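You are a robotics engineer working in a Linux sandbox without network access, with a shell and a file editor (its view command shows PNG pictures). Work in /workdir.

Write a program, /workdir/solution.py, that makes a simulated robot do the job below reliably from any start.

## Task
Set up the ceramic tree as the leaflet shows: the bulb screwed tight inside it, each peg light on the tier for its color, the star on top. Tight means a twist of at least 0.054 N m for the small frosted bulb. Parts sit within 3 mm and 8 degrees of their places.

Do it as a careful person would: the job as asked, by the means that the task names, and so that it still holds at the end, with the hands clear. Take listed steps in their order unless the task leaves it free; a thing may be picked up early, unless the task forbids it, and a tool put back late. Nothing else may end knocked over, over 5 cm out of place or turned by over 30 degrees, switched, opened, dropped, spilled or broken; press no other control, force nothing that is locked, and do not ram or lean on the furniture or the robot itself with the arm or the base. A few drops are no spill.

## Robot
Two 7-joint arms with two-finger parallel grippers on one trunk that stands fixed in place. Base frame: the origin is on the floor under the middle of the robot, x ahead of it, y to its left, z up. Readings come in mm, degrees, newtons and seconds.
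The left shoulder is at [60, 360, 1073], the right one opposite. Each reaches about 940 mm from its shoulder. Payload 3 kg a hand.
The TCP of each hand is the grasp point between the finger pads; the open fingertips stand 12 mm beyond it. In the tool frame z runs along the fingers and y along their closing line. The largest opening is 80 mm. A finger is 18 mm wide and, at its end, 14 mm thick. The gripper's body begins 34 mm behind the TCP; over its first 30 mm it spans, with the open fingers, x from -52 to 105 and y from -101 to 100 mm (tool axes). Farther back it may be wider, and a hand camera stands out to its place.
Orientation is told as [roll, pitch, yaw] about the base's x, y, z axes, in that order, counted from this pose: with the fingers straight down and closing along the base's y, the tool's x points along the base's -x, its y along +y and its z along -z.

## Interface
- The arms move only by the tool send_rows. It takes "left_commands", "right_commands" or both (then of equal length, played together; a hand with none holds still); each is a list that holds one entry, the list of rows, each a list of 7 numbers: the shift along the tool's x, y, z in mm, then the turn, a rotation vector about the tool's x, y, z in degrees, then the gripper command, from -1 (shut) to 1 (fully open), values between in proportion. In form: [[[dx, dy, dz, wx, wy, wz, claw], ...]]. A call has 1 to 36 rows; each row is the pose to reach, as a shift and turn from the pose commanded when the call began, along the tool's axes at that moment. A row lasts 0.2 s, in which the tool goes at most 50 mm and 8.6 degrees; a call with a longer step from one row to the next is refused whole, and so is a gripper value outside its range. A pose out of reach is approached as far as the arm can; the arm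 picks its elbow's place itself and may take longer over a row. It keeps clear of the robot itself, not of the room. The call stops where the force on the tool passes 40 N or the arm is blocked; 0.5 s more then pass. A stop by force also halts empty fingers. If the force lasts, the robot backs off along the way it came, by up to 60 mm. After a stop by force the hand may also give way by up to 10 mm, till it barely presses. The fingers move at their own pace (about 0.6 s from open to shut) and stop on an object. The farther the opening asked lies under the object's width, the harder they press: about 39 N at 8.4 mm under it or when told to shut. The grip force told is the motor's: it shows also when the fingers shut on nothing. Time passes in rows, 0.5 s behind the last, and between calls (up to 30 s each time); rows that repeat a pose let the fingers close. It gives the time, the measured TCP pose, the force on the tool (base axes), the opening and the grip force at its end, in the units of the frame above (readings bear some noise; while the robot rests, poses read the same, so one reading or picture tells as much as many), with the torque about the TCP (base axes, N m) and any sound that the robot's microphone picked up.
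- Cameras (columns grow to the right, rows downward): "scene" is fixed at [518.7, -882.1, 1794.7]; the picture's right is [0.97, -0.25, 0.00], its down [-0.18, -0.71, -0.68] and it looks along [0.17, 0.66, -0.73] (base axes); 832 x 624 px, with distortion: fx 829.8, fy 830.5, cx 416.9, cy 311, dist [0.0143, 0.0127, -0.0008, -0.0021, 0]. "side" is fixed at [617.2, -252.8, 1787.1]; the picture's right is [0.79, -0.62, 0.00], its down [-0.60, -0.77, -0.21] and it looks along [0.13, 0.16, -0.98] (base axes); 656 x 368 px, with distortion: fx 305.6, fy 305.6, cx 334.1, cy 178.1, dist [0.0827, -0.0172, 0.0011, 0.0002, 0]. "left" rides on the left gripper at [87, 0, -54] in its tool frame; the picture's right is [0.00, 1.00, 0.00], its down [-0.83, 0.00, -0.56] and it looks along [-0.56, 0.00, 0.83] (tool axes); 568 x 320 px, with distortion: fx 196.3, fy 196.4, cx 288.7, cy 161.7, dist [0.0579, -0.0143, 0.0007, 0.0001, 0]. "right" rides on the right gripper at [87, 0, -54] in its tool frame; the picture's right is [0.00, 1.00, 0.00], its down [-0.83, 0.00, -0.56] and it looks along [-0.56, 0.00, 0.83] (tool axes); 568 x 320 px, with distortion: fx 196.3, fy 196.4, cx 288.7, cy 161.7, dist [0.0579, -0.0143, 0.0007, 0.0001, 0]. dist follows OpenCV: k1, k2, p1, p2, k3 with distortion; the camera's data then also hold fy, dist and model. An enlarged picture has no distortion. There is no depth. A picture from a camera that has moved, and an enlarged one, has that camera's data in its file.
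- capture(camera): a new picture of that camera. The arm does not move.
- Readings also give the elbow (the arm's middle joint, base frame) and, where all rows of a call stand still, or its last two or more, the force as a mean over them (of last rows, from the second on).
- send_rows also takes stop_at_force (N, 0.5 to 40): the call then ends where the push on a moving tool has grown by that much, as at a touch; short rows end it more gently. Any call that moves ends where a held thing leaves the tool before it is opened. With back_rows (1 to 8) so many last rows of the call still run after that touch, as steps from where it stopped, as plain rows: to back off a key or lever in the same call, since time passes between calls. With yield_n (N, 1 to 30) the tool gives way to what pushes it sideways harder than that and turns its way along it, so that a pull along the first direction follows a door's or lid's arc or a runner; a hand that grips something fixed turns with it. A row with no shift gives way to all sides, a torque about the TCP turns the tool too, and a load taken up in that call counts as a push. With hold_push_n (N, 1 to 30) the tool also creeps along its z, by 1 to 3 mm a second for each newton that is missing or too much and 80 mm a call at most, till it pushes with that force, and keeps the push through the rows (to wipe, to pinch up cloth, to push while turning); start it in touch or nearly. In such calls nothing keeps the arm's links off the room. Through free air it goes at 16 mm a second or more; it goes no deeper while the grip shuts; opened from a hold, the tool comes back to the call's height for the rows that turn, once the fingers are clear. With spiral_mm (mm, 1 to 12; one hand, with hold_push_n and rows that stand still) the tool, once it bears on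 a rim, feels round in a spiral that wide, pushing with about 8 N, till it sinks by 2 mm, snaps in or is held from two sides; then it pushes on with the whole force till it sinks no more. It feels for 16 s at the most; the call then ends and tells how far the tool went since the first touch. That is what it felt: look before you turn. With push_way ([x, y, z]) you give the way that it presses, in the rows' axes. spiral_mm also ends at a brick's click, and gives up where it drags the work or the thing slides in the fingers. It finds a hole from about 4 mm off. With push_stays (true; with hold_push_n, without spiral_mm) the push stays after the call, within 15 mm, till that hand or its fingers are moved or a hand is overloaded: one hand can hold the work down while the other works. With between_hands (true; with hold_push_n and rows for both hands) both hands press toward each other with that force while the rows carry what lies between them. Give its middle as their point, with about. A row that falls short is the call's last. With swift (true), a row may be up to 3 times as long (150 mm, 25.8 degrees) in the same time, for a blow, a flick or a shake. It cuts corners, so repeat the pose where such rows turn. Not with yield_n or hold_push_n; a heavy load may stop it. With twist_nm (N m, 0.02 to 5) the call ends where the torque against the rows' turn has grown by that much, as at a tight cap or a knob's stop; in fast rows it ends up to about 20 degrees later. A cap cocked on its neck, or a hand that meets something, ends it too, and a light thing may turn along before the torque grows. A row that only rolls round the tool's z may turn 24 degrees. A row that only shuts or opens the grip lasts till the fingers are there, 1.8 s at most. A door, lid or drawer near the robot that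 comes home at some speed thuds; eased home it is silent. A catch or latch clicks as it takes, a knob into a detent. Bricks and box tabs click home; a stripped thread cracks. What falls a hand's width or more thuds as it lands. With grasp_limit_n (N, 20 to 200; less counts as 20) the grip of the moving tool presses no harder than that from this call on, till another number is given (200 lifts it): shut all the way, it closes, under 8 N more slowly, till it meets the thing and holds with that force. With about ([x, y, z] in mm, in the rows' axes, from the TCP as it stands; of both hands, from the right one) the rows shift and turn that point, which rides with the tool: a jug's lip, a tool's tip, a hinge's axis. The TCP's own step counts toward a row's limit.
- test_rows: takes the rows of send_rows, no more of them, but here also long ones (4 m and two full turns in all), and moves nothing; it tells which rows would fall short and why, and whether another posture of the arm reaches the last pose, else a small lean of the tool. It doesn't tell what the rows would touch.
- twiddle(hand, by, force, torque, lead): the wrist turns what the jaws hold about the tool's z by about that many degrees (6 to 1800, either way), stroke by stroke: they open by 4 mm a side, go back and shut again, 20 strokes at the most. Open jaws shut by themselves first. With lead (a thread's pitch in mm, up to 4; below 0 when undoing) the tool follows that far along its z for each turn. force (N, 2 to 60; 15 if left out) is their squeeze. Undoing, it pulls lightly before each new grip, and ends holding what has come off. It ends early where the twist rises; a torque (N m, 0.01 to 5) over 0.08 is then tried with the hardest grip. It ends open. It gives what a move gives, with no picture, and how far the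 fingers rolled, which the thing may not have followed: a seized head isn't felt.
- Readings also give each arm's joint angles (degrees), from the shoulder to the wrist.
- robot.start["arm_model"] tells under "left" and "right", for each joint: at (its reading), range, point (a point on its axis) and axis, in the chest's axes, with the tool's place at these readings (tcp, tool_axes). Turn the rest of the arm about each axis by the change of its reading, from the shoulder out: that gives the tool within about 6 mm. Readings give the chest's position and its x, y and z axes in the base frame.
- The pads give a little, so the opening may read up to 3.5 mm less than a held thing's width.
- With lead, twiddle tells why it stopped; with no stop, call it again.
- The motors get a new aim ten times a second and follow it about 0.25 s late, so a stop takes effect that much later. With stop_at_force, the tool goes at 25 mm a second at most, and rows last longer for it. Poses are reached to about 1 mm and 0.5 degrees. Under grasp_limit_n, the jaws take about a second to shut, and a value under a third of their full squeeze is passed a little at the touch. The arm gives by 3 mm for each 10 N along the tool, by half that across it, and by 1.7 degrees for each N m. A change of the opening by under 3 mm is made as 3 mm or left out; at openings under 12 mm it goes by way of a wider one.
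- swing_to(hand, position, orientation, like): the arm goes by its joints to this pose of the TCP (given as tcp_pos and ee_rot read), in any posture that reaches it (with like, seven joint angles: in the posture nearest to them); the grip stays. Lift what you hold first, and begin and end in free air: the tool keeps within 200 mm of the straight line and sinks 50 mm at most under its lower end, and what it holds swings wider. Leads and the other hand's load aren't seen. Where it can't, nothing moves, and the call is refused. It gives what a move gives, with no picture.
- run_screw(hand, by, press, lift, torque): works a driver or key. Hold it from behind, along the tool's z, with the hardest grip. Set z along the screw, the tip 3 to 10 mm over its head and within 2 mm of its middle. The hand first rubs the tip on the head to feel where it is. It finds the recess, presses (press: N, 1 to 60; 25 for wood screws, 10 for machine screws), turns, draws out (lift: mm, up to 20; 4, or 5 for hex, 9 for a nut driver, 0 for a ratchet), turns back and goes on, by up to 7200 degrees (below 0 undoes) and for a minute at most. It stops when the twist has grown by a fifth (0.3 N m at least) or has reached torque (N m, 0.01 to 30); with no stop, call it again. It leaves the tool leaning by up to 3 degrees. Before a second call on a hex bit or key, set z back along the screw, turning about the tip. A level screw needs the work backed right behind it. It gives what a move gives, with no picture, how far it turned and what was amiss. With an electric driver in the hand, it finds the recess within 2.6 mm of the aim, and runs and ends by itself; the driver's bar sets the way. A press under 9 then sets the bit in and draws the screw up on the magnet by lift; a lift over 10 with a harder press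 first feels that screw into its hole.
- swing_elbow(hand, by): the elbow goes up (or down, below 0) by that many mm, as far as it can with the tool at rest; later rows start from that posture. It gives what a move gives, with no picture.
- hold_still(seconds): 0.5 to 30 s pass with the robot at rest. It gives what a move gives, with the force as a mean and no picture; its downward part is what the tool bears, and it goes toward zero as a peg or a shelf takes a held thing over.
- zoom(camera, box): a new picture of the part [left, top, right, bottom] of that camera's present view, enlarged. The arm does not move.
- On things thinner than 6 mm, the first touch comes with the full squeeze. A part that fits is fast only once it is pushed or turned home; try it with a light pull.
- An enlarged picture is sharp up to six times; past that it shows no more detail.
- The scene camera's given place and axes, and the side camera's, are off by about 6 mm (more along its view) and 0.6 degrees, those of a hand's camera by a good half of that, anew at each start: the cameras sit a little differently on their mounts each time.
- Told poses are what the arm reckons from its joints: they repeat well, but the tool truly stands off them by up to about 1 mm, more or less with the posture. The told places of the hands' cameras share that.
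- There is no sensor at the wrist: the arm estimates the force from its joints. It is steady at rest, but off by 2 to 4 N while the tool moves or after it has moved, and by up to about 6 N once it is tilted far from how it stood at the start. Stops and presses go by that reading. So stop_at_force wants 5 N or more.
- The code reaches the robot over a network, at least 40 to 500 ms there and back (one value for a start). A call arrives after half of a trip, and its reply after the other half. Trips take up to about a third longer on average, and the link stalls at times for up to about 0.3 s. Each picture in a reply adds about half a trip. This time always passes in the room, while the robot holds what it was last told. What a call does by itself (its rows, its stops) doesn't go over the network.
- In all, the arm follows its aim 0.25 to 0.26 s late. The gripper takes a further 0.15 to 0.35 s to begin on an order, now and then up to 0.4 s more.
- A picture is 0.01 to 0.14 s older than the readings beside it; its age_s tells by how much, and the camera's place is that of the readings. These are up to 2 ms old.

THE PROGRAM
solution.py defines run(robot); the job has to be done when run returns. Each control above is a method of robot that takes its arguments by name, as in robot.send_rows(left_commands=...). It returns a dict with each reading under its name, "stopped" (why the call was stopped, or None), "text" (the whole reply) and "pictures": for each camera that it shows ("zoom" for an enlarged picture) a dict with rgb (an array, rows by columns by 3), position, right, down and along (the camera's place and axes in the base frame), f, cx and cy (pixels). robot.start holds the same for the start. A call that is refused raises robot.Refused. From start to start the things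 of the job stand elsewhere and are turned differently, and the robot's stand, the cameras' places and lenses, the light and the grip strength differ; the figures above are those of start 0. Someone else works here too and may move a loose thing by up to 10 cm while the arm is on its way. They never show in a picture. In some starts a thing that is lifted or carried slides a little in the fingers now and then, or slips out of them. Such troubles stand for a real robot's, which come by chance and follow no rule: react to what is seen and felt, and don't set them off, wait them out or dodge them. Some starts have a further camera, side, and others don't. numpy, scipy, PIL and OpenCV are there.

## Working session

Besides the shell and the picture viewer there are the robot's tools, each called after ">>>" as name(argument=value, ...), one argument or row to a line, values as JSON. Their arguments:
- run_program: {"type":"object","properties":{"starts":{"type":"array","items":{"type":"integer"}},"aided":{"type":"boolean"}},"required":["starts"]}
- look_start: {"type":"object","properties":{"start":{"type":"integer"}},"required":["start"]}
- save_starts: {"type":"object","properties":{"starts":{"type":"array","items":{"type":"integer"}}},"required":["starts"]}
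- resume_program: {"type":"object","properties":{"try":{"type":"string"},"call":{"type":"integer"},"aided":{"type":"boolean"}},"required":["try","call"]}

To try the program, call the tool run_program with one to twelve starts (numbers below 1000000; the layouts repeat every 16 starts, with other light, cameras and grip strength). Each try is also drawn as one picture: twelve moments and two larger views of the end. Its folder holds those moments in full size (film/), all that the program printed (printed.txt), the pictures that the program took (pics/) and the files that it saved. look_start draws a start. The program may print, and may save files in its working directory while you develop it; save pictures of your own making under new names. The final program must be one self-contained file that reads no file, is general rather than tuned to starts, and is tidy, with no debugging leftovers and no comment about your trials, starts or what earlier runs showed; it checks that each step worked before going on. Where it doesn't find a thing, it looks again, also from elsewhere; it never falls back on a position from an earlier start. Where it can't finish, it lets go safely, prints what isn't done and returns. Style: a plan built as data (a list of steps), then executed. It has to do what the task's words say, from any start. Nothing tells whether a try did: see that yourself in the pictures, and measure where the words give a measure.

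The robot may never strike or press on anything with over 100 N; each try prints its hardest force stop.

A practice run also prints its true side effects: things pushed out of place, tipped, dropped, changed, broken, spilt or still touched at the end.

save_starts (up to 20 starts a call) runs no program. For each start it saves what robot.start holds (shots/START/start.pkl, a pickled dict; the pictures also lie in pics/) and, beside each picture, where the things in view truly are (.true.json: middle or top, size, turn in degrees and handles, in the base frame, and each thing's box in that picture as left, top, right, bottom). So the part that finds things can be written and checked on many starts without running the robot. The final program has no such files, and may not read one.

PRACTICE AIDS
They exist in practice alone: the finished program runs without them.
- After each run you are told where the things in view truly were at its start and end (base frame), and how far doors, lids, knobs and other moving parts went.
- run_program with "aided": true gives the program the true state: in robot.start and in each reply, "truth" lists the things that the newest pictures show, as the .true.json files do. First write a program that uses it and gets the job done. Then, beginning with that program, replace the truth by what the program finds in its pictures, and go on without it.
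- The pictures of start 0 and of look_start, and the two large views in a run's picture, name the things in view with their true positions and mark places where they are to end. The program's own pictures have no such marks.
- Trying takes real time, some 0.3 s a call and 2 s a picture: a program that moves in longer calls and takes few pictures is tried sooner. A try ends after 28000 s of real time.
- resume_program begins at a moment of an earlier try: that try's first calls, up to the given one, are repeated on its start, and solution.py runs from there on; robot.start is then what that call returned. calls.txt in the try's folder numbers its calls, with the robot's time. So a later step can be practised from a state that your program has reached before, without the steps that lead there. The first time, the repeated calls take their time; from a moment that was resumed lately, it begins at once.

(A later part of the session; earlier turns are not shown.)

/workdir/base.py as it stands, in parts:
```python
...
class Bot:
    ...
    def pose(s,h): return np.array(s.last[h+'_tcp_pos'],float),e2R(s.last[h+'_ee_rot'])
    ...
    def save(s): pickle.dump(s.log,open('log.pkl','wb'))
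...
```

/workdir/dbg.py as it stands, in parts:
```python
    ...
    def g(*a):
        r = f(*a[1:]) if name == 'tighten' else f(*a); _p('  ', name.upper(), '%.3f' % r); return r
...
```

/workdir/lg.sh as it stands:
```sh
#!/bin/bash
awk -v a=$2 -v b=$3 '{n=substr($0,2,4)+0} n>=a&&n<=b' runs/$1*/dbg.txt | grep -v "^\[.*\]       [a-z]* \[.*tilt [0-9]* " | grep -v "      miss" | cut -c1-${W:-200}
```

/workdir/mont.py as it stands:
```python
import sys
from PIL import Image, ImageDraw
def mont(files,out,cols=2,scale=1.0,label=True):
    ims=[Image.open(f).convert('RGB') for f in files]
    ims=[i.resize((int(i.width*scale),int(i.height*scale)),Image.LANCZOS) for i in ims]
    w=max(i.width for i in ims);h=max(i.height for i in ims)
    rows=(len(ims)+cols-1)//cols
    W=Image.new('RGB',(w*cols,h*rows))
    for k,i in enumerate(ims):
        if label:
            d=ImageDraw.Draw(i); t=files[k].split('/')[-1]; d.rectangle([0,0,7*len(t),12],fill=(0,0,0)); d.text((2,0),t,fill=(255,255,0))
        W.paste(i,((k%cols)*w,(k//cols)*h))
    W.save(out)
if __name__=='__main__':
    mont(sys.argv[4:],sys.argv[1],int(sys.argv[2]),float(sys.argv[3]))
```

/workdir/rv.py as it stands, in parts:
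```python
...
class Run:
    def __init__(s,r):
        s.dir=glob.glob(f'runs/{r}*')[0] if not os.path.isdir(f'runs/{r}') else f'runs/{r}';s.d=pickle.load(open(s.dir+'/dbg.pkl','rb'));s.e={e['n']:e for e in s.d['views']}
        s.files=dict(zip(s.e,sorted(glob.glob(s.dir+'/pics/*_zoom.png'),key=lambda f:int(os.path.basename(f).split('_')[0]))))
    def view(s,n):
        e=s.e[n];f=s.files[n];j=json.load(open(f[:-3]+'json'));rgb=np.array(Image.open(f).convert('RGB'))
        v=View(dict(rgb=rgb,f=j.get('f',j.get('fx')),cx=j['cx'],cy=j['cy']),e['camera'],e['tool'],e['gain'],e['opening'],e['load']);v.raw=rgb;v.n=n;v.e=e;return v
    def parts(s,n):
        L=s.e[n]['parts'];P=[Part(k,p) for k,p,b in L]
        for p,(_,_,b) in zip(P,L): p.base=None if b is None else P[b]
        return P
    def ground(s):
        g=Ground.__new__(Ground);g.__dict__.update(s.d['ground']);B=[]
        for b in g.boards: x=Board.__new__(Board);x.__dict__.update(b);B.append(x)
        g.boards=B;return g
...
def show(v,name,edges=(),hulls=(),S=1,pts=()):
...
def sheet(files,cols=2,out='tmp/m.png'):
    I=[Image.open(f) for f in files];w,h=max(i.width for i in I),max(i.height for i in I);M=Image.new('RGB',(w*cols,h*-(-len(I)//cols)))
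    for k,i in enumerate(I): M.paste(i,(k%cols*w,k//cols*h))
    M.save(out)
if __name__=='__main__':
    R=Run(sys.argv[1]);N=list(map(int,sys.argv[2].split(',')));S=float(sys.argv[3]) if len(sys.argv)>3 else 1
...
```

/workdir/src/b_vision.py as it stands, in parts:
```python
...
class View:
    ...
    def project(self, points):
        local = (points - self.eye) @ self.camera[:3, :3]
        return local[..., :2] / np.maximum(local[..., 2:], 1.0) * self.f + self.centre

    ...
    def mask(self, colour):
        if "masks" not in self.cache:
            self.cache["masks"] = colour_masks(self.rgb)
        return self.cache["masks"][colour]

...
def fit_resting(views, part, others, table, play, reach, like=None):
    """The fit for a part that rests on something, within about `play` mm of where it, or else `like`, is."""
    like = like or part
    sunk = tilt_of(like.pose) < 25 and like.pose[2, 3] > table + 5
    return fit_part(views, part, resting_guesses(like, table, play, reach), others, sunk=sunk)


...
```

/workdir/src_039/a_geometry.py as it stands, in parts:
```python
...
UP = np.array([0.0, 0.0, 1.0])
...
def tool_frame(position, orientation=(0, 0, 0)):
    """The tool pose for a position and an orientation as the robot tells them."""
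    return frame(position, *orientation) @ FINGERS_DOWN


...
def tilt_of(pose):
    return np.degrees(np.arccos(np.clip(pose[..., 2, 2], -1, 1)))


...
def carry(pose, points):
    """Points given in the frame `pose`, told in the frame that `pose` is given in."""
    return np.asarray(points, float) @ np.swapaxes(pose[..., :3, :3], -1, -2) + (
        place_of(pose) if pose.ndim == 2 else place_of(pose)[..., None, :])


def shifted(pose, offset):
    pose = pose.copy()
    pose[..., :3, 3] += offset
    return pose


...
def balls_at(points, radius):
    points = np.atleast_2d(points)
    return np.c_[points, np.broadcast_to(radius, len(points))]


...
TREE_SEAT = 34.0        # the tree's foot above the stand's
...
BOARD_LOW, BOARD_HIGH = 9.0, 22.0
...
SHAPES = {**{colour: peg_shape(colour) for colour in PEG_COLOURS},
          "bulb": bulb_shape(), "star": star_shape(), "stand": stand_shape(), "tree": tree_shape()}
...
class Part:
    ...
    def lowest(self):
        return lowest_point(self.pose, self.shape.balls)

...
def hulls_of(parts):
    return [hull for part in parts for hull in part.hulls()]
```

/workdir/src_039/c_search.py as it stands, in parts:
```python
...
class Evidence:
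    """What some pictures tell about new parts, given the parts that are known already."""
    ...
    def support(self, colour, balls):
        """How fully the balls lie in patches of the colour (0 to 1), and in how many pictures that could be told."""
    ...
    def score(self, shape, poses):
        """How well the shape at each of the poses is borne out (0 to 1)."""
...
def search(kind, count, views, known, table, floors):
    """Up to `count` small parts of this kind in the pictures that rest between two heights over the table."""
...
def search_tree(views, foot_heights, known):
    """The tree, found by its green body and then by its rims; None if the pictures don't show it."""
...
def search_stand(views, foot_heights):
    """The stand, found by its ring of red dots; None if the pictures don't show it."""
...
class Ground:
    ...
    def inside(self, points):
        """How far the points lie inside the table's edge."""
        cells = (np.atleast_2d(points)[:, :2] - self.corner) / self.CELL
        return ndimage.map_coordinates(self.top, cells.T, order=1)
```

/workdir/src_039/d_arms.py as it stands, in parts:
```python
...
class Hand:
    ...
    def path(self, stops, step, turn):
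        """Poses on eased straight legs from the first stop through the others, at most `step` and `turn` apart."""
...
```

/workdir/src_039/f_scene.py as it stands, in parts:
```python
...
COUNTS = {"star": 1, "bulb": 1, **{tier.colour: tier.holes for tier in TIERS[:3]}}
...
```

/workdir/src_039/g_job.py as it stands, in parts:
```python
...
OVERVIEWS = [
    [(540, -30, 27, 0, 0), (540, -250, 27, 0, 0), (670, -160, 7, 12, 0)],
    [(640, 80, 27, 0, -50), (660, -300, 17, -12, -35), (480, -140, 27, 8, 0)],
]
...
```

```bash
cd /workdir && W=190 ./lg.sh 039_start5011 36 88; grep -n STRESS runs/039_start5011/dbg.txt; cat stress.py
```

```text
[  36   83.8]      send_rows r [579.8 -65.8 849.9] [  0.  -25.9  89.9] w 11.2 F [ 2.9  1.7 -1. ] Tz 0.3 J [-24  39  49 125 -10  20 -65] E [ 304 -402 1286]   
[  37   86.7]      send_rows r [579.4 -47.  788.9] [  0.  -25.9  89.9] w 11.2 F [ 0.5  0.8 -0.2] Tz 0.15 J [-16  46  41 121 -13  15 -63] E [ 336 -381 1247]   
[  38   89.5]      send_rows r [579.3 -47.2 777.5] [  0.  -25.9  89.9] w 11.2 F [0.9 0.4 1.6] Tz 0.34 J [-15  48  40 120 -14  14 -64] E [ 340 -379 1240]   
[  39   91.5]      send_rows r [579.3 -47.  776.5] [  0.  -25.9  89.9] w 23.0 F [-0.1  1.   1.1] Tz 0.3 J [-15  48  40 120 -14  14 -64] E [ 341 -379 1239]   
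[  40   93.9]      send_rows r [579.3 -71.3 826. ] [  0.  -25.9  89.9] w 23.0 F [ 0.4  1.6 -1.8] Tz 0.03 J [-23  41  47 124 -12  18 -65] E [ 315 -403 1273]   
[  41   93.9]   fit locate yellow [41] q 0.96 moved [-1.  -0.4  0.9] turn [ 0.  0. -0.] ERR [0.  0.6 1.4] tilt 0.0/0
[  42   93.9] MOVE right bulb park lying [597.5 189.6 766. ] [ -0.  -20.   54.3] -> [ 726.2 -303.2  765.9] [  0.  -20.2 105. ] cost 5.02 skew -30 w 11.4
[  43  127.3]      send_rows r [581.1 168.  841.9] [  0.  -20.   54.4] w 33.3 F [ 0.6 -0.1  0.5] Tz 0.18 J [ 35  44  11  96 -10  21  -5] E [ 279 -188 1243]   
[  44  127.3]   fit locate bulb [44] q 0.96 moved [0.7 1.2 0. ] turn [ 0.  -0.   0.2] ERR [ 0.   1.8 -0.1] tilt 90.2/90
[  45  130.3]      send_rows r [592.9 183.8 790. ] [  0.  -20.   54.4] w 33.3 F [ 0.9 -0.1  0.4] Tz 0.21 J [ 36  53  10  88 -10  20  -4] E [ 294 -169 1197]   
[  46  130.3]   fit locate bulb [44, 46] q 0.84 moved [-0.1 -0.2  0. ] turn [-0.  -0.  -0.2] ERR [-0.1  1.7 -0.1] tilt 90.2/90
[  47  136.5]   WORLD small frosted bulb [616. 197. 761.] -> [614. 201. 761.] tcp dist 19
[  47  136.5]      send_rows r [598.5 190.8 766.4] [  0.  -20.   54.4] w 33.3 F [-0.5  0.4  1.4] Tz 0.21 J [ 37  58  10  83 -10  20  -5] E [ 299 -162 1173]   
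[  48  139.4]   WORLD small frosted bulb [614. 201. 761.] -> [611. 207. 765.] tcp dist 21
[  48  139.4]      send_rows r [598.1 190.7 766.5] [  0.  -20.   54.3] w 10.2 F [ 0.  -1.   1.3] Tz 0.22 J [ 37  58  10  84 -10  20  -4] E [ 299 -162 1174] {'grasp_limit_n': 20}  
[  49  142.3]      send_rows r [597.8 190.8 812.5] [  0.  -20.   54.3] w 10.2 F [ 0.3 -1.4 -1.4] Tz -0.04 J [ 36  52  10  86 -10  23  -4] E [ 291 -170 1204]   
[  50  149.1]      send_rows r [ 730.3 -317.2  838.5] [  0.1 -20.4 105.1] w 10.2 F [-0.3  1.7 -0.5] Tz 0.18 J [ -33   50   39   93  -12   52 -101] E [ 326 -469 1228]   
[  51  151.6]      send_rows r [ 726.3 -303.7  777.2] [  0.1 -20.  105.1] w 10.2 F [ 0.6 -0.1 -0.1] Tz 0.13 J [ -29   55   36   92  -14   46 -100] E [ 343 -464 1197]   
[  52  154.2]      send_rows r [ 726.2 -302.9  765.4] [  0.1 -20.  105.1] w 10.2 F [ 1.  -1.2  1.6] Tz 0.35 J [ -29   57   35   92  -14   46 -100] E [ 347 -464 1190]   
[  53  156.5]   WORLD small frosted bulb [ 720. -283.  764.] -> [ 719. -279.  761.] tcp dist 25
[  53  156.5]      send_rows r [ 726.2 -302.9  765.5] [  0.1 -20.  105.1] w 33.3 F [ 0.9 -1.2  1.7] Tz 0.34 J [ -29   57   35   92  -14   46 -100] E [ 347 -464 1190]   
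[  54  159.0]      send_rows r [ 731.5 -320.8  817.2] [  0.1 -20.  105.1] w 33.3 F [-0.8  2.  -1.5] Tz 0.03 J [ -32   52   37   92  -13   51 -101] E [ 332 -469 1217]   
[  55  162.2]      send_rows r [ 706.7 -303.5  835.7] [  0.  -20.1  59.9] w 33.3 F [ 1.1  0.9 -2.1] Tz 0.11 J [-28  38  31 113  -2  24 -62] E [ 302 -438 1278]   
[  57  167.8]      send_rows r [ 696.4 -266.1  836.1] [ -0.1 -20.1 -30. ] w 33.3 F [ 1.3 -0.9  1.2] Tz -0.04 J [ 39  36 -29 117   7  16  41] E [ 275 -236 1286]   
[  58  167.8]   fit locate bulb [56, 58] q 0.76 moved [-1.3  6.4  0.8] turn [0.1 0.  0.5] ERR [0.9 1.1 0.7] tilt 89.9/90
[  58  167.8]    GAUGE bulb 750.2
[  59  202.5]      send_rows r [ 490.2 -450.6 1102.3] [-0.2  0.  -0.1] w 33.3 F [ 0.  -0.6  0.8] Tz -0.1 J [ 27 -25 -35 135 -15  67   1] E [  18 -434 1388]   
[  60  204.4]      swing_to r [ 490.  -449.6 1103.2] [-0.1  0.   0. ] w 33.3 F [-1.   0.2  1. ] Tz 0.01 J [ -3 -20  -8 135  -3  65  -9] E [  26 -370 1398] {'hand': 'right', 'position': [490.
[  61  204.4] MOVE left stand park up [844.8  73.9 795. ] [  0.  -22.  -12.7] -> [700.  110.  800.2] [  0. -22. -15.] cost 0.44 skew 0.0 w 22
[  62  210.4]      send_rows l [816.   79.9 869.5] [ -0.1 -21.9 -12.5] w 33.9 F [ 3.1 -0.2 -1.5] Tz -0.05 J [ 18  51   4  78 -11  30  15] E [ 342  264 1206]   
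[  63  210.4]   fit locate stand [63] q 0.99 moved [ 3.2 -1.9  5.2] turn [ 0.   0.  -0.4] ERR [ 0.  -2.1  0.2] tilt 0.0/0 yaw 16.9/-133.0
[  64  213.4]      send_rows l [839.2  74.  824. ] [ -0.2 -22.1 -13. ] w 33.9 F [ 1.8  0.  -1.6] Tz -0.1 J [ 18  61   4  66 -10  31  14] E [ 360  258 1152]   
[  65  213.4]   fit locate stand [63, 65] q 0.90 moved [ 0.4  0.1 -0.5] turn [0. 0. 0.] ERR [ 0.4 -2.  -0.2] tilt 0.0/0 yaw 16.9/-133.0
[  66  216.8]      send_rows l [848.8  71.7 800.1] [ -0.2 -22.1 -13. ] w 33.9 F [ 2.1 -0.3 -1.2] Tz 0.04 J [ 18  67   4  59 -10  32  13] E [ 366  255 1121]   
[  67  219.0]      send_rows l [848.9  71.8 800.3] [ -0.2 -22.1 -13. ] w 21.1 F [ 2.3  0.2 -1. ] Tz -0.06 J [ 18  67   4  59 -10  32  13] E [ 366  255 1121] {'grasp_limit_n': 200}  
[  67  219.0]    GAUGE stand 750.1
[  68  220.8]      send_rows l [849.4  71.4 812.4] [ -0.3 -22.1 -12.9] w 21.1 F [ 3.1 -0.5 -5.1] Tz -0.19 J [ 18  66   4  60 -10  33  13] E [ 365  256 1129]   
[  69  224.8]      send_rows l [701.2 109.5 812.4] [ -0.3 -22.2 -14.9] w 21.1 F [ 3.7 -0.3 -5.3] Tz -0.07 J [ 20  40   0 110 -14   8  18] E [ 310  269 1263]   
[  70  224.8]   fit check_load stand [70] q 0.96 moved [ 0.1  0.  -0.5] turn [-0.6 -0.4  0.4] ERR [ 0.9 -1.5 -0.4] tilt 0.8/0 yaw 15.3/-134.0
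[  71  227.1]      send_rows l [700.8 109.7 812.7] [  0.5 -21.7 -15.1] w 21.1 F [ 3.   0.3 -6.4] Tz -0.07 J [ 21  40   0 110 -14   9  18] E [ 309  267 1263]   
[  72  229.9]      send_rows l [700.1 109.4 800.8] [  0.4 -21.7 -15.1] w 21.1 F [ 3.5  0.3 -5.2] Tz -0.09 J [ 21  41  -1 109 -14   8  19] E [ 313  264 1256]   
[  73  232.1]      send_rows l [700.1 109.4 800.7] [  0.4 -21.7 -15.1] w 33.9 F [ 3.9  0.5 -1. ] Tz -0.06 J [ 21  41  -1 109 -14   8  19] E [ 313  264 1256]   
[  74  234.4]      send_rows l [680.4 114.2 852.3] [  0.4 -21.7 -15.1] w 33.9 F [ 1.2 -0.5 -2.8] Tz -0.2 J [ 21  32   0 116 -14  11  18] E [ 283  276 1296]   
[  75  234.4]   fit locate stand [75] q 1.00 moved [-0.5 -0.2  0.2] turn [0.  0.  0.1] ERR [ 0.5 -1.2  0.3] tilt 0.0/0 yaw 15.4/-134.0
[  76  239.9]      send_rows l [ 490.5  449.9 1103.4] [-0.  -0.1 -0.1] w 33.9 F [ 3.1 -0.5 -1.2] Tz -0.1 J [ -4 -20  -7 135  -3  65 -10] E [  27  367 1398]   
[  77  239.9] MOVE right bulb seat lying [ 718.7 -273.6  766.5] [ -0.   36.9 105.5] -> [700.9 104.6 823.3] [  0.  -53.  105.4] cost 3.41 skew 0.0 w 22
[  78  246.1]      send_rows r [ 706.4 -227.7  830.3] [  0.   37.  105.6] w 33.3 F [-0.7 -1.3  1.6] Tz 0.09 J [ 20  41   0  97 -46  55 -54] E [ 314 -270 1257]   
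[  79  246.1]   fit locate bulb [79] q 0.99 moved [-0.3 -0.1  0. ] turn [-0.  0.  0.] ERR [0.6 1.  0.1] tilt 89.9/90
[  80  249.0]      send_rows r [ 714.4 -258.6  786.5] [  0.   37.  105.6] w 33.3 F [-1.4  0.   0.9] Tz 0.09 J [ 18  46  -2  96 -49  51 -53] E [ 332 -276 1234]   
[  81  249.0]   fit locate bulb [79, 81] q 0.96 moved [0.1 0.1 0. ] turn [-0.  -0.  -0.1] ERR [0.6 1.1 0.1] tilt 89.9/90
[  82  255.2]      send_rows r [ 718.2 -273.2  769.5] [  0.8  36.6 106.2] w 33.3 F [-0.8  0.3  8.6] Tz 0.02 J [ 17  48  -3  95 -49  49 -54] E [ 339 -281 1223]   
[  83  256.6]      send_rows r [ 719.1 -273.5  769. ] [  0.9  36.4 105.9] w 33.3 F [-1.1 -1.1 13.8] Tz 0.05 J [ 16  48  -2  94 -48  49 -54] E [ 340 -281 1221]   
[  84  259.2]      send_rows r [ 719.1 -273.3  769.4] [  0.7  36.6 105.8] w 21.1 F [-0.9 -1.4 14. ] Tz 0.04 J [ 17  48  -3  94 -49  49 -54] E [ 340 -281 1222] {'grasp_limit_n': 20}  
[  85  261.9]   WORLD red peg light [ 645. -256.  769.] -> [ 651. -296.  756.] tcp dist 90
[  85  261.9]      send_rows r [ 718.  -273.6  812. ] [ -0.1  37.  105. ] w 21.1 F [ 0.5 -0.5 -0.2] Tz -0.26 J [ 17  43  -2  97 -48  51 -55] E [ 325 -284 1249]   
[  86  267.0]      send_rows r [712.4  69.4 894. ] [ -0.1 -53.7 106.1] w 21.1 F [ 1.  -1.  -1.6] Tz 0.25 J [ -7  66  49  72  13  50 -97] E [ 376 -334 1150]   
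[  87  267.0]   fit check_load bulb [87] q 0.73 moved [ 1.5 -0.8  0. ] turn [ 0.3  1.5 -0.2] ERR [ 0.8 -0.5  0.5] tilt 1.6/0
33:[  23   45.6] STRESS table 745.0
378:[ 293  847.9] STRESS alarm


# ======== stress: wrong table height, false alarm about the tree
_id2 = Job.identify
def identify(self, views):
    first = self.scene.ground is None
    r = _id2(self, views)
    if first and self.scene.ground is not None:
        s = self.scene; d = 750 + (5 if int(s.one('stand').pose[0, 3] * 10) % 2 else -5) - s.ground.height
        s.ground.height += d
        for p in s.parts:
            if p.kind != 'tree': p.pose = shifted(p.pose, d * UP)
        _p('STRESS table', s.ground.height)
    return r
Job.identify = identify
_gauge = Scene.gauge
def gauge(self, part):
    _gauge(self, part); _p('   GAUGE', part.kind, '%.1f' % self.ground.height)
Scene.gauge = gauge
_mount = Job.mount
def mount(self, kind):
    if kind == 'yellow' and 'alarm' not in _S:
        _S['alarm'] = 1; self.scene.one('tree').base = None; _p('STRESS alarm'); return
    _mount(self, kind)
Job.mount = mount
```

```bash
cd /workdir && cat > t81.py <<'E'
from rv import *
import multiprocessing as mp
def one(r):
    try:
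        R=Run(r);V=[R.view(n) for n in sorted(R.e) if 10<n<27 and R.e[n]['tool'][2,3]>1050 and R.view(n).size[1]/R.view(n).f>1.4][:6]
        stand=search_stand(V,np.arange(600,900,3));table=stand.pose[2,3]
        tree=search_tree(V,table+np.array([0,BOARD_LOW,TREE_SEAT]),[stand]);P=[stand,tree]
        for k,c in COUNTS.items(): P+=search(k,c,V,P,table,(-6,28))
        L=np.sort([p.lowest() for p in P[2:] if p.kind!='star'])
        lows=[p.lowest() for p in P if abs(p.lowest()-table)<7]
        return r,len(V),len(P),table,(table+np.median(lows))/2,L,tree.pose[2,3]
    except Exception as e: return r,repr(e)
if __name__=='__main__':
    runs=sorted(os.path.basename(d) for d in glob.glob('runs/03[3-9]_*') if os.path.exists(d+'/dbg.pkl'))
    out=[]
    with mp.Pool(2) as p:
        for o in p.imap(one,runs):
            out.append(o)
            print(o[0],*(('%d %d stand %.1f est %.1f'%o[1:5],o[5]-750,'tree %.1f'%o[6]) if len(o)>2 else o[1:]),flush=True)
    pickle.dump(out,open('tmp/t81.pkl','wb'))
E
OMP_NUM_THREADS=1 timeout 570 python3 t81.py
```

```text
033_start4000 6 16 stand 746.6 est 747.9 [-1.9 -1.7 -1.2 -0.8  0.4  0.6  0.9  1.   9.1  9.7  9.8 11.2 11.8] tree 758.5
033_start4001 6 16 stand 750.3 est 750.5 [-0.5 -0.1  0.1  0.4  0.8  0.8  0.8  0.9  1.3 10.8 11.1 11.6 11.8] tree 758.8
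033_start4002 6 16 stand 750.0 est 750.6 [-0.3  0.2  0.6  1.1  1.3  1.4  1.8  3.2  4.5 14.2 14.4 15.  15.1] tree 757.5
033_start4003 6 16 stand 748.4 est 749.1 [-1.4 -0.8 -0.3 -0.3 -0.1  0.1  0.9  1.3  2.2  9.5  9.8  9.8 10. ] tree 759.9
033_start4004 6 16 stand 748.8 est 750.4 [ 0.2  0.4  1.2  1.9  2.   2.1  2.3  2.4  2.6 12.6 12.9 13.2 13.9] tree 758.0
033_start4005 6 16 stand 750.6 est 750.9 [ 0.   0.5  1.   1.   1.5  1.6  1.7  2.6  2.9 12.6 12.8 13.2 13.4] tree 758.1
033_start4008 6 16 stand 752.2 est 752.2 [ 0.4  1.4  1.5  1.7  2.2  2.8  3.1  3.4 10.9 12.6 12.9 13.2 15.3] tree 758.1
033_start4009 6 16 stand 751.4 est 751.4 [ 0.3  0.6  0.9  0.9  1.5  1.5  1.6  2.3  3.7 12.5 12.6 12.8 13.4] tree 759.1
033_start4012 6 16 stand 750.3 est 750.9 [ 0.2  0.8  1.2  1.4  1.6  1.8  1.8  2.   2.  12.2 12.9 13.9 14. ] tree 758.0
033_start4013 6 16 stand 747.4 est 748.4 [-0.9 -0.8 -0.5 -0.5 -0.5 -0.4 -0.3 -0.1  0.2  9.4  9.6  9.8 10. ] tree 757.7
033_start4014 6 16 stand 747.6 est 748.5 [-1.6 -1.3 -1.2 -0.6 -0.4 -0.3 -0.3 -0.1  0.5  8.5 10.9 11.  11.1] tree 758.2
033_start4015 6 16 stand 750.3 est 750.7 [-0.7  0.5  0.8  1.   1.2  1.5  1.9  1.9  2.2 12.4 12.5 12.5 13.4] tree 759.1
034_start4001 AttributeError("'NoneType' object has no attribute 'pose'")
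035_start4001 AttributeError("'NoneType' object has no attribute 'pose'")
036_start4013 AttributeError("'NoneType' object has no attribute 'pose'")
038_start5011 6 16 stand 755.5 est 754.9 [ 0.4  0.6  1.4  1.9  3.9  4.3  4.7  5.1  5.4 14.5 16.9 17.2 18.4] tree 759.1
039_start5011 6 16 stand 755.3 est 755.1 [ 0.7  0.8  1.7  3.5  4.4  4.9  5.2  5.3  5.7 17.4 17.6 18.7 19. ] tree 759.3
039_start5012 6 16 stand 747.8 est 748.7 [-2.8 -1.5 -0.7 -0.5 -0.2  0.   0.4  0.7  1.7  9.5 10.4 10.8 11.1] tree 758.4
039_start5013 6 16 stand 747.2 est 748.2 [-2.7 -2.5 -1.4 -0.9 -0.6 -0.4 -0.2  0.6  1.8  9.1  9.7 10.2 10.9] tree 758.1
039_start5014 6 16 stand 745.4 est 747.0 [-3.2 -2.8 -1.9 -1.5 -1.2 -1.2  0.3  0.7  0.8  9.1 11.2 11.5 12. ] tree 757.2
039_start5015 6 16 stand 748.3 est 749.3 [-1.  -0.1 -0.   0.2  0.5  0.8  1.3  1.5  1.5 10.8 10.8 10.8 11.9] tree 757.8
039_start5016 6 16 stand 751.5 est 751.5 [ 0.8  1.   1.2  1.6  1.6  1.7  1.8  1.9  9.6 12.3 12.3 12.8 13. ] tree 759.3
039_start5017 6 15 stand 750.0 est 750.5 [ 0.2  0.6  0.9  0.9  1.   1.2  1.3  2.1 11.9 12.6 13.  13.3] tree 759.4
039_start5018 6 16 stand 752.1 est 752.1 [ 0.1  0.2  1.   1.5  1.9  2.3  2.5  2.8  3.6 12.5 13.  13.3 13.5] tree 760.3
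039_start5023 6 16 stand 748.5 est 749.3 [-0.7 -0.6 -0.5  0.   0.1  0.1  0.1  0.3  0.7 11.4 11.7 12.3 13.2] tree 758.8
039_start5024 6 16 stand 750.4 est 750.4 [-1.3 -0.3 -0.1  0.1  0.4  0.7  0.7  1.   8.4 10.9 11.6 11.8 12.7] tree 758.3
```

```bash
cd /workdir && cat > t82.py <<'E'
from rv import *
R=Run('039_start5017');g=R.ground()
V=[R.view(n) for n in (12,14,16,19,21,23,26,28,30,33,35,37)]
mount=inv(V[0].tool)@V[0].camera
def cover(places):
    xs=np.arange(440,961,40);ys=np.arange(600,-601,-40);C=np.zeros((len(xs),len(ys)),int)
    for side in (1,-1):
        for x,y,z,p,yaw in places:
            v=V[0];cam=tool_frame(np.array([60,360*side,1073])+[x,y*side,z],(0,p,yaw*side))@mount
            old=v.camera;v.camera=cam
            P=np.array([[(a,b,765.) for b in ys] for a in xs]);px=v.project(P)
            C+=(px[...,0]>8)&(px[...,0]<v.size[1]-8)&(px[...,1]>8)&(px[...,1]<v.size[0]-8);v.camera=old
    for a,row in zip(xs,C): print(a,' '.join(('%d'%c if g.inside(np.array([a,b,0.]))[0]>0 else '.' if c==0 else 'abcdefghijklmnopq'[c-1]) for c,b in zip(row,ys)))
    print()
cover(OVERVIEWS[0]);cover(OVERVIEWS[0]+OVERVIEWS[1]);cover(OVERVIEWS[0]+OVERVIEWS[1]+[(480,60,27,8,0)])
E
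python3 t82.py
```

```text
440 . . . . . . . . . . . . . . . . . . . . . . . . . . . . . . .
480 . . . . . . . . . . . . . . . . . . . . . . . . . . . . . . .
520 . . . . . . . . . . . . . . . . . . . . . . . . . . . . . . .
560 . a a 1 1 1 2 2 2 2 2 2 3 3 2 2 2 3 3 2 2 2 2 2 2 1 1 1 1 1 .
600 a a a 1 2 2 3 3 3 3 3 4 4 4 4 4 4 4 4 4 3 3 3 3 3 2 2 1 1 1 a
640 a a a 1 2 3 3 3 3 3 3 4 4 4 5 4 5 4 4 4 3 3 3 3 3 3 2 1 1 1 a
680 a a a 1 2 3 3 3 3 3 4 4 4 4 5 4 5 4 4 4 4 3 3 3 3 3 2 1 1 1 a
720 a a a 2 2 3 3 3 3 3 4 4 4 5 5 5 5 5 4 4 4 3 3 3 3 3 3 2 1 1 a
760 a a a 2 3 3 3 3 3 3 4 4 4 5 5 6 5 5 4 4 4 4 3 3 3 3 3 2 1 1 a
800 a a a 2 3 3 3 3 3 4 4 4 4 5 5 6 5 5 4 4 4 4 3 3 3 3 3 2 1 1 a
840 a a b 3 3 3 3 3 3 4 4 4 5 5 6 6 6 5 5 4 4 4 3 3 3 3 3 3 2 1 a
880 a a b 3 3 3 3 3 4 4 4 4 5 5 6 6 6 5 5 4 4 4 4 3 3 3 3 3 2 1 a
920 . . . 0 1 1 1 1 1 2 2 2 2 2 2 3 3 4 3 2 3 3 3 2 2 2 2 3 3 1 a
960 . . . . . . . . . . . . . . . . . . . . . . . . . . . . . . .

440 . . . a a a a a a a a a a a b b b a a a a a a a a a a a . . .
480 . . . a a a a b b a a a a a b b b a a a a a a b a a a a . . .
520 . . . a a a b b b b b b a a b b b a a b b b b b b a a a . . .
560 . a b 2 2 3 4 4 4 4 4 4 5 6 5 4 5 6 5 4 4 4 4 4 4 3 2 2 2 1 .
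600 a a b 2 4 4 5 5 5 5 5 7 7 7 8 8 8 7 7 7 5 5 5 5 5 4 4 2 2 1 a
640 a a b 3 4 5 5 5 5 6 6 7 7 8 8 8 8 8 7 7 6 6 5 5 5 5 4 3 2 1 a
680 a b b 3 4 5 5 6 6 6 7 7 8 8 9 8 9 8 8 7 7 6 6 6 5 5 4 3 2 2 a
720 a b c 4 4 6 6 6 6 6 7 7 8 9 10 9 10 9 8 7 7 6 6 6 6 6 5 4 3 2 a
760 a c c 5 6 6 6 6 6 6 7 7 9 10 9 10 9 10 9 7 7 7 6 6 6 6 6 5 3 3 a
800 b c c 4 5 5 5 5 5 6 6 7 7 7 7 8 7 7 7 7 6 6 5 5 5 5 5 4 3 3 b
840 c c d 5 5 5 5 5 5 6 7 7 7 7 8 8 8 7 7 7 7 6 5 5 5 5 5 5 4 3 c
880 b b d 5 5 5 5 5 6 7 7 6 7 7 8 8 8 7 7 6 7 7 6 5 5 5 5 5 4 3 b
920 a a a 2 3 3 3 3 3 5 4 4 4 4 4 5 5 6 5 4 5 6 5 4 4 4 4 5 4 2 b
960 . a a a b b b b b c b b b b b b b b b b b c b b b b b a a a .

440 a a a b b b b b b b b b a a b b b a a b b b b b b b b b a a a
480 a a a b b b b c c b b b a a b b b a a b b b b c b b b b a a a
520 a a a b b b c c c c c c a a b b b a a c c c c c c b b b a a a
560 a b c 3 3 4 5 5 5 5 5 5 6 6 5 4 5 6 6 5 5 5 5 5 5 4 3 3 3 2 a
600 b b c 3 5 5 6 6 6 6 6 8 8 7 8 8 8 7 8 8 6 6 6 6 6 5 5 3 3 2 b
640 b b c 4 5 6 6 6 6 7 7 8 8 8 8 8 8 8 8 8 7 7 6 6 6 6 5 4 3 2 b
680 b c c 4 5 6 6 7 7 7 8 8 9 9 9 8 9 9 9 8 8 7 7 7 6 6 5 4 3 3 b
720 b c d 5 5 7 7 7 7 7 8 8 9 10 10 9 10 10 9 8 8 7 7 7 7 7 6 5 4 3 b
760 b d d 6 7 7 7 7 7 7 8 8 10 11 9 10 9 11 10 8 8 8 7 7 7 7 7 6 4 4 b
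800 b c c 4 5 5 5 5 5 6 6 7 7 7 7 8 7 7 7 7 6 6 5 5 5 5 5 4 3 3 b
840 c c d 5 5 5 5 5 5 6 7 7 7 7 8 8 8 7 7 7 7 6 5 5 5 5 5 5 4 3 c
880 b b d 5 5 5 5 5 6 7 7 6 7 7 8 8 8 7 7 6 7 7 6 5 5 5 5 5 4 3 b
920 a a a 2 3 3 3 3 3 5 4 4 4 4 4 5 5 6 5 4 5 6 5 4 4 4 4 5 4 2 b
960 . a a a b b b b b c b b b b b b b b b b b c b b b b b a a a .
```

View /workdir/start0/pics/000_side.png

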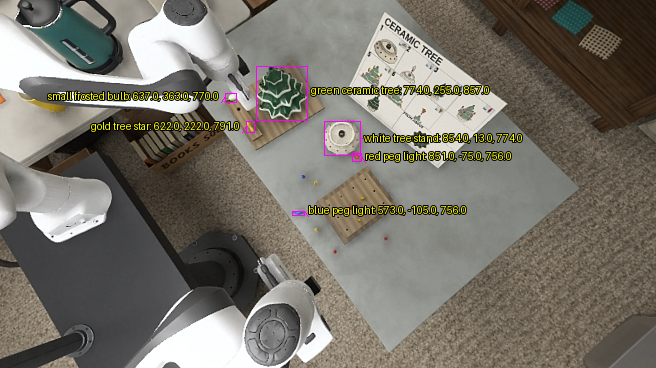

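```bash
cd /workdir && grep -nE "MOVE|TROUBLE|SLIDE|WORLD|IDENT" runs/039_start5018/dbg.txt | cut -c1-200 | head -24
```

```text
15:[  23   41.5] IDENTIFY True 16 table 752.0573484619952 8s
41:[  31   70.0] MOVE right yellow park up [672.7  91.7 778.4] [  0. -26.   0.] -> [593.2 201.8 778.4] [  0. -26. -15.] cost 0.41 skew 0.0 w 11.6
59:[  46  106.5] MOVE left blue park up [706.4  35.9 777.5] [  0. -26. -15.] -> [573.  -60.  777.5] [  0. -26.   0.] cost 0.19 skew 0.0 w 11.6
74:[  60  135.6] MOVE left bulb park lying [586.4 358.7 766. ] [-0.  -0.   3.9] -> [600.  479.5 765.6] [  0.    8.2 -90. ] cost 2.23 skew 0 w 22
86:[  71  168.6]   WORLD small frosted bulb [599. 477. 761.] -> [594. 477. 761.] tcp dist 8
88:[  72  170.9]   WORLD small frosted bulb [594. 477. 761.] -> [584. 477. 761.] tcp dist 62
93:[  76  180.1] TROUBLE run:2340 | examine:1937 | locate:1879 the bulb part is not where it was
106:[  92  212.4] IDENTIFY False 15 table 751.15605216319 4s
132:[ 106  247.2] IDENTIFY False 15 table 751.15605216319 8s
156:[ 112  269.5] TROUBLE run:2340 | examine:1937 | locate:1879 the bulb part is not where it was
169:[ 128  299.9] IDENTIFY False 15 table 751.15605216319 4s
197:[ 142  334.5] IDENTIFY True 16 table 751.15605216319 7s
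221:[ 148  353.5] MOVE left stand park up [841.8  86.4 801.4] [ -0.  -22.  -27.9] -> [720.   80.  801.4] [  0. -22. -30.] cost 0.23 skew 0.0 w 22
238:[ 163  383.4] MOVE left bulb seat lying [584.1 481.  767.4] [-0.  50.2 90. ] -> [717.5  84.1 824.3] [  0.  -40.  -60.8] cost 1.86 skew 0.0 w 22
266:[ 186  435.4] MOVE left bulb park up [719.7  79.6 828.8] [ 0.  0. -0.] -> [719.7  79.6 828.8] [0. 0. 0.] cost 0.11 skew 0.0 w 22
272:[ 192  512.0]   WORLD small frosted bulb [719.  81. 818.] -> [717.  81. 811.] tcp dist 12
279:[ 197  531.8]   WORLD small frosted bulb [717.  81. 811.] -> [723.  86. 811.] tcp dist 8
280:[ 197  531.8]   WORLD white tree stand [719.  81. 775.] -> [723.  86. 774.] tcp dist 42
296:[ 207  552.1] MOVE left tree seat up [760.3 372.2 957.3] [  0.   -0.2 -39. ] -> [723.2  84.6 981.9] [  0.   0. -53.] cost 0.02 skew 0.0 w 18
318:[ 224  592.6] MOVE right red seat up [614.7  27.1 778.1] [ -0. -26.  45.] -> [707.3   1.  839.3] [ -0.2 -25.9  65.8] cost 0.94 skew 0.0 w 11.6
342:[ 244  626.5] MOVE right red seat up [605.9  -8.6 777.7] [  0. -26.  75.] -> [639.8  73.7 837.6] [  0.1 -26.   21.8] cost 0.43 skew 0.0 w 11.6
368:[ 266  667.4] MOVE left red seat up [565.8 146.9 777.4] [  0. -26. -90.] -> [687.7 163.1 837.8] [  0.  -26.  -71.2] cost 0.33 skew 0.0 w 11.6
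392:[ 286  701.7] MOVE left red seat up [ 707.9 -111.5  788.6] [  0. -20. -15.] -> [783.5 144.4 839.2] [   0.2  -20.1 -122.3] cost 1.97 skew 0.0 w 11.6
417:[ 307  743.8] MOVE left tree seat up [723.4  85.9 982.4] [ -0.1   0.  -22.3] -> [723.3  85.7 982.4] [  0.    0.  -82.8] cost 0.13 skew 0.0 w 18
```

```bash
cd /workdir && W=170 ./lg.sh 039_start5018 68 78;  W=170 ./lg.sh 039_start5018 106 112; cat > t83.py <<'E'
from rv import *
R=Run('039_start5018');print([n for n in sorted(R.e) if 70<n<145])
N=[n for n in sorted(R.e) if 70<n<107]
F=[show(R.view(n),f'v{n}',S=.6,hulls=hulls_of([p for p in R.parts(n) if p.kind=='bulb'])) for n in N if n<77 or R.e[n]['tool'][1,3]>0]
sheet(F,4)
E
python3 t83.py
```

```text
[  68  161.3]      send_rows l [600.4 473.4 839.1] [  0.    8.2 -89.8] w 20.8 F [0.6 1.2 0.9] Tz -0.05 J [-21  23  10 127 -23  31 -82] E [ 249  418 1333]   
[  69  163.8]      send_rows l [599.6 480.  777.5] [ -0.1   8.1 -90.2] w 20.8 F [-0.8 -0.1  1.3] Tz -0.17 J [-20  31   6 125 -28  25 -79] E [ 283  429 1301]   
[  70  166.5]      send_rows l [600.2 479.4 765.4] [ -0.2   8.1 -90.2] w 20.8 F [ 1.3 -0.4  0. ] Tz -0.1 J [-19  33   6 124 -28  24 -78] E [ 290  430 1294]   
[  71  168.6]   WORLD small frosted bulb [599. 477. 761.] -> [594. 477. 761.] tcp dist 8
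[  71  168.6]      send_rows l [600.2 479.4 765.4] [ -0.2   8.1 -90.2] w 31.8 F [ 1.4 -0.4 -0.2] Tz -0.11 J [-19  33   6 124 -28  24 -78] E [ 290  430 1294]   
[  72  170.9]   WORLD small frosted bulb [594. 477. 761.] -> [584. 477. 761.] tcp dist 62
[  72  170.9]      send_rows l [600.8 471.6 820. ] [ -0.2   8.1 -90.2] w 31.8 F [ 0.8 -0.2  0.3] Tz -0.19 J [-20  25   9 126 -25  29 -81] E [ 260  421 1324]   
[  73  174.8]      send_rows l [576.  493.5 837.4] [ -0.2 -20.1 -29.9] w 31.8 F [-0.6 -0.4  1.7] Tz -0.07 J [-44  22  29 138  27  10 -74] E [ 220  458 1340]   
[  75  180.1]      send_rows l [613.3 503.5 837. ] [   0.1  -20.1 -120.1] w 31.8 F [-1.2  0.   0.3] Tz -0.06 J [ -49   36   33  110   -7   54 -134] E [ 253  513 1288]   
[  76  180.1]   fit locate bulb [74, 76] q 0.04 moved [ 2.4 -6.5 -2.6] turn [ 0.6 -0.   0.6] ERR [18.5 -8.  -1.5] tilt 89.4/90
[  76  180.1] TROUBLE run:2340 | examine:1937 | locate:1879 the bulb part is not where it was
[  77  182.5]      send_rows l [613.4 503.5 837. ] [   0.1  -20.1 -120.1] w 31.8 F [-1.2  0.   0.4] Tz -0.09 J [ -49   36   33  110   -7   54 -134] E [ 253  513 1288]   
[  78  184.5]      send_rows l [619.5 514.1 869.8] [   0.1  -20.1 -120.1] w 31.8 F [-0.8  0.9  0.4] Tz 0.06 J [ -50   34   34  108   -6   59 -135] E [ 245  508 1298]   
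[ 106  247.2] IDENTIFY False 15 table 751.15605216319 8s
[ 106  247.2]       boards [(array([771.4, 341.8]), 21, array([145.4, 109.4])), (array([ 739.2, -114.5]), 177, array([109.5,  84.9]))]
[ 107  257.7]      send_rows r [ 490.1 -449.9 1103.5] [-0.1  0.2 -0.1] w 23.2 F [ 0.3 -0.5 -0.1] Tz -0.02 J [ 19 -23 -28 135 -12  66  -2] E [  20 -414 1393]   
[ 108  259.4]      swing_to r [ 490.5 -449.8 1102.8] [-0.1 -0.2 -0.1] w 23.2 F [ 0.  -0.6 -2.3] Tz 0.0 J [  0 -21 -11 135  -4  65  -8] E [  25 -376 1397] {'hand': 'right'
[ 109  264.3]      send_rows l [827.9 109.3 898.7] [ -0.1 -19.8 -59.8] w 31.8 F [-1.6 -0.9  2.6] Tz 0.08 J [ 13  52   5  69  14  46 -53] E [ 351  287 1201]   
[ 111  269.5]      send_rows l [818.1  72.  899. ] [ -0.3 -19.9  29.7] w 31.8 F [0.1 0.4 2.8] Tz -0.07 J [ 43  59 -31  64  13  50  50] E [ 315  184 1176]   
[ 112  269.5]   fit sits_well bulb [110, 112] q 0.09 moved [-1.4 -0.1 -8.3] turn [-5.1  4.1  0. ] ERR [ 256.2 -390.9   50.3] tilt 6.5/90
[ 112  269.5]   fit locate bulb [110, 112] q 0.06 moved [-0.8 -1.3  3.7] turn [0. 0. 0.] ERR [ 257.1 -391.7   62.4] tilt 0.0/90
[ 112  269.5] TROUBLE run:2340 | examine:1937 | locate:1879 the bulb part is not where it was
[74, 76, 80, 82, 84, 88, 90, 92, 95, 97, 99, 102, 104, 106, 110, 112, 116, 118, 120, 124, 126, 128, 131, 133, 135, 138, 140, 142]
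```

View /workdir/tmp/m.png

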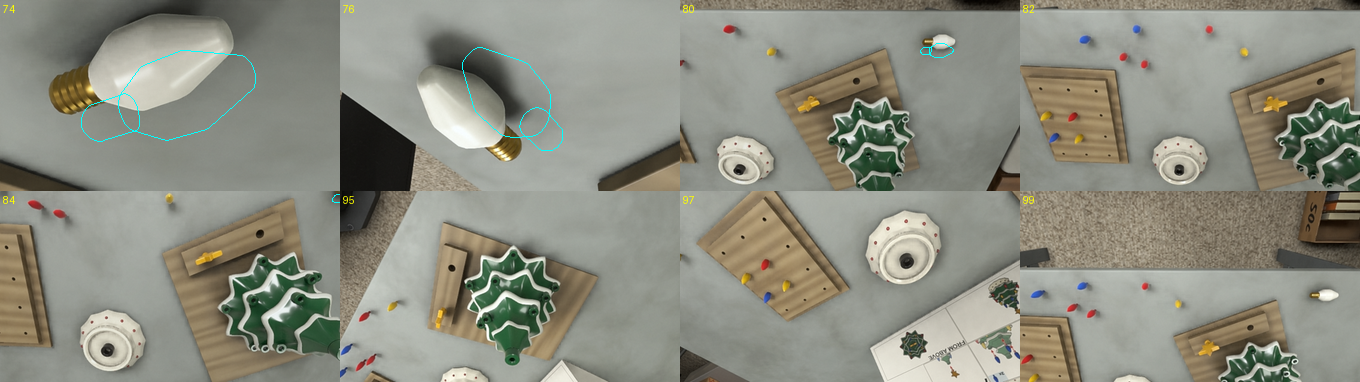

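```bash
cd /workdir && cat > t83.py <<'E'
from rv import *
R=Run('039_start5018')
for N in ([74,76],[80,82,84,88,90,92,95,97,99,102,104,106]):
    V=[R.view(n) for n in N];P=R.parts(76);b=[p for p in P if p.kind=='bulb'][0];K=[p for p in P if p is not b]
    table=751.1;sh=SHAPES['bulb']
    true=shifted(b.pose,[-16,0,0])
    pose,q=fit_resting(V,Part('bulb',true),K,table,4,3.5);print(carry(pose,sh.middle*UP),q)
    ev=Evidence(V,K)
    print('score true',ev.score(sh,pose[None]))
    for colour,cores in sh.cores:
        print(colour,cores[:,2:].T)
        print(ev.support(colour,balls_at(carry(pose,cores[:,:3]),cores[:,3])))
    seeds=ev.seeds(sh,np.arange(745,800,1.5));print(len(seeds),seeds[:5])
    f=search('bulb',1,V,K,table,(-3,30));print([(p.middle,tilt_of(p.pose)) for p in f])
    F=[]
    for v in V:
        if v.n in (74,76,80,99):
            m=np.dstack([v.mask('white'),v.mask('brass'),v.mask('table')]).astype(np.uint8)*255;Image.fromarray(m).save(f'tmp/k{v.n}.png')
sheet([f'tmp/k{n}.png' for n in (74,76,80,99)],2)
E
python3 t83.py; grep -n -B3 -A28 "^class Shape" src/a_geometry.py; grep -n -A12 '"bulb"' src/a_geometry.py | head -40
```

```text
[584.2 481.4 762.7] 0.97057617
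score true [0.5]
white [[20.  26.  31.  36.  42.  48. ]
 [ 4.9  7.   7.7  7.5  5.6  3.5]]
(array([1.3, 1.2, 1. , 0.7, 0.8, 0.8]), array([2., 2., 2., 2., 2., 2.]))
brass [[ 5.   8.5 12. ]
 [ 3.   3.4  3.4]]
(array([1.9, 1.3, 0.2]), array([2., 2., 2.]))
111 [[582.1 478.2 767.5]
 [581.9 478.7 767.5]
 [581.3 475.9 766. ]
 [581.7 481.6 767.5]
 [581.5 475.  766. ]]
[]
[586.1 480.6 762.1] 0.95238096
score true [0.8]
white [[20.  26.  31.  36.  42.  48. ]
 [ 4.9  7.   7.7  7.5  5.6  3.5]]
(array([0.8, 2. , 2. , 2. , 2. , 2. ]), array([2., 2., 2., 2., 2., 2.]))
brass [[ 5.   8.5 12. ]
 [ 3.   3.4  3.4]]
(array([2., 2., 2.]), array([2., 2., 2.]))
2773 [[1001.9   53.8  796. ]
 [ 586.4  491.   757. ]
 [ 586.7  491.6  755.5]
 [ 586.9  492.2  754. ]
 [ 584.   485.5  770.5]]
[(array([585.9, 480.2, 763. ]), np.float64(89.30146792537612))]
142-# ------------------------------------------------------------------------------------------------ the kit
143-
144-@dataclass
145:class Shape:
146-    """A part in its own frame: the origin is at its foot, z runs up its axis."""
147-    pieces: list    # (colour, points of a convex piece): what it looks like
148-    cores: list     # (colour, balls inside it): what to search for
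149-    balls: np.ndarray   # balls that fill it: what to keep clear of
150-    middle: float   # the height of its thickest place
151-    lookalikes: tuple = ()      # turns after which it looks much the same from afar
152-
153-
154-@dataclass
155-class Tier:
156-    """A white star-shaped rim of the tree with the holes that stand on its tips."""
157-    colour: str
158-    holes: int
159-    tips: int
160-    phase: float
161-    tip_radius: float
162-    notch_radius: float
163-    height: float
164-    hole_radius: float
165-    hole_height: float
166-
167-    def rim(self, angles):
168-        """The line where the green glaze meets the white rim."""
169-        from_tip = np.abs(wrapped(angles - self.phase, 360 / self.tips)) * self.tips / 180
170-        share = np.interp(from_tip, np.linspace(0, 1, 6), [1, 0.78, 0.49, 0.232, 0.058, 0])
171-        radius = self.notch_radius + share * (self.tip_radius - self.notch_radius)
172-        turn = np.radians(angles)
173-        return np.c_[radius * np.cos(turn), radius * np.sin(turn), np.full(len(turn), self.height)]
256:          "bulb": bulb_shape(), "star": star_shape(), "stand": stand_shape(), "tree": tree_shape()}
257-
258-
259-@dataclass(eq=False)
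260-class Part:
261-    kind: str
262-    pose: np.ndarray
263-    base: "Part" = None     # the part that it has been set into
264-    examined: bool = False  # whether it was looked at closely where it is now
265-    past: tuple = ()        # the places that it was picked up from
266-
267-    @property
268-    def shape(self):
```

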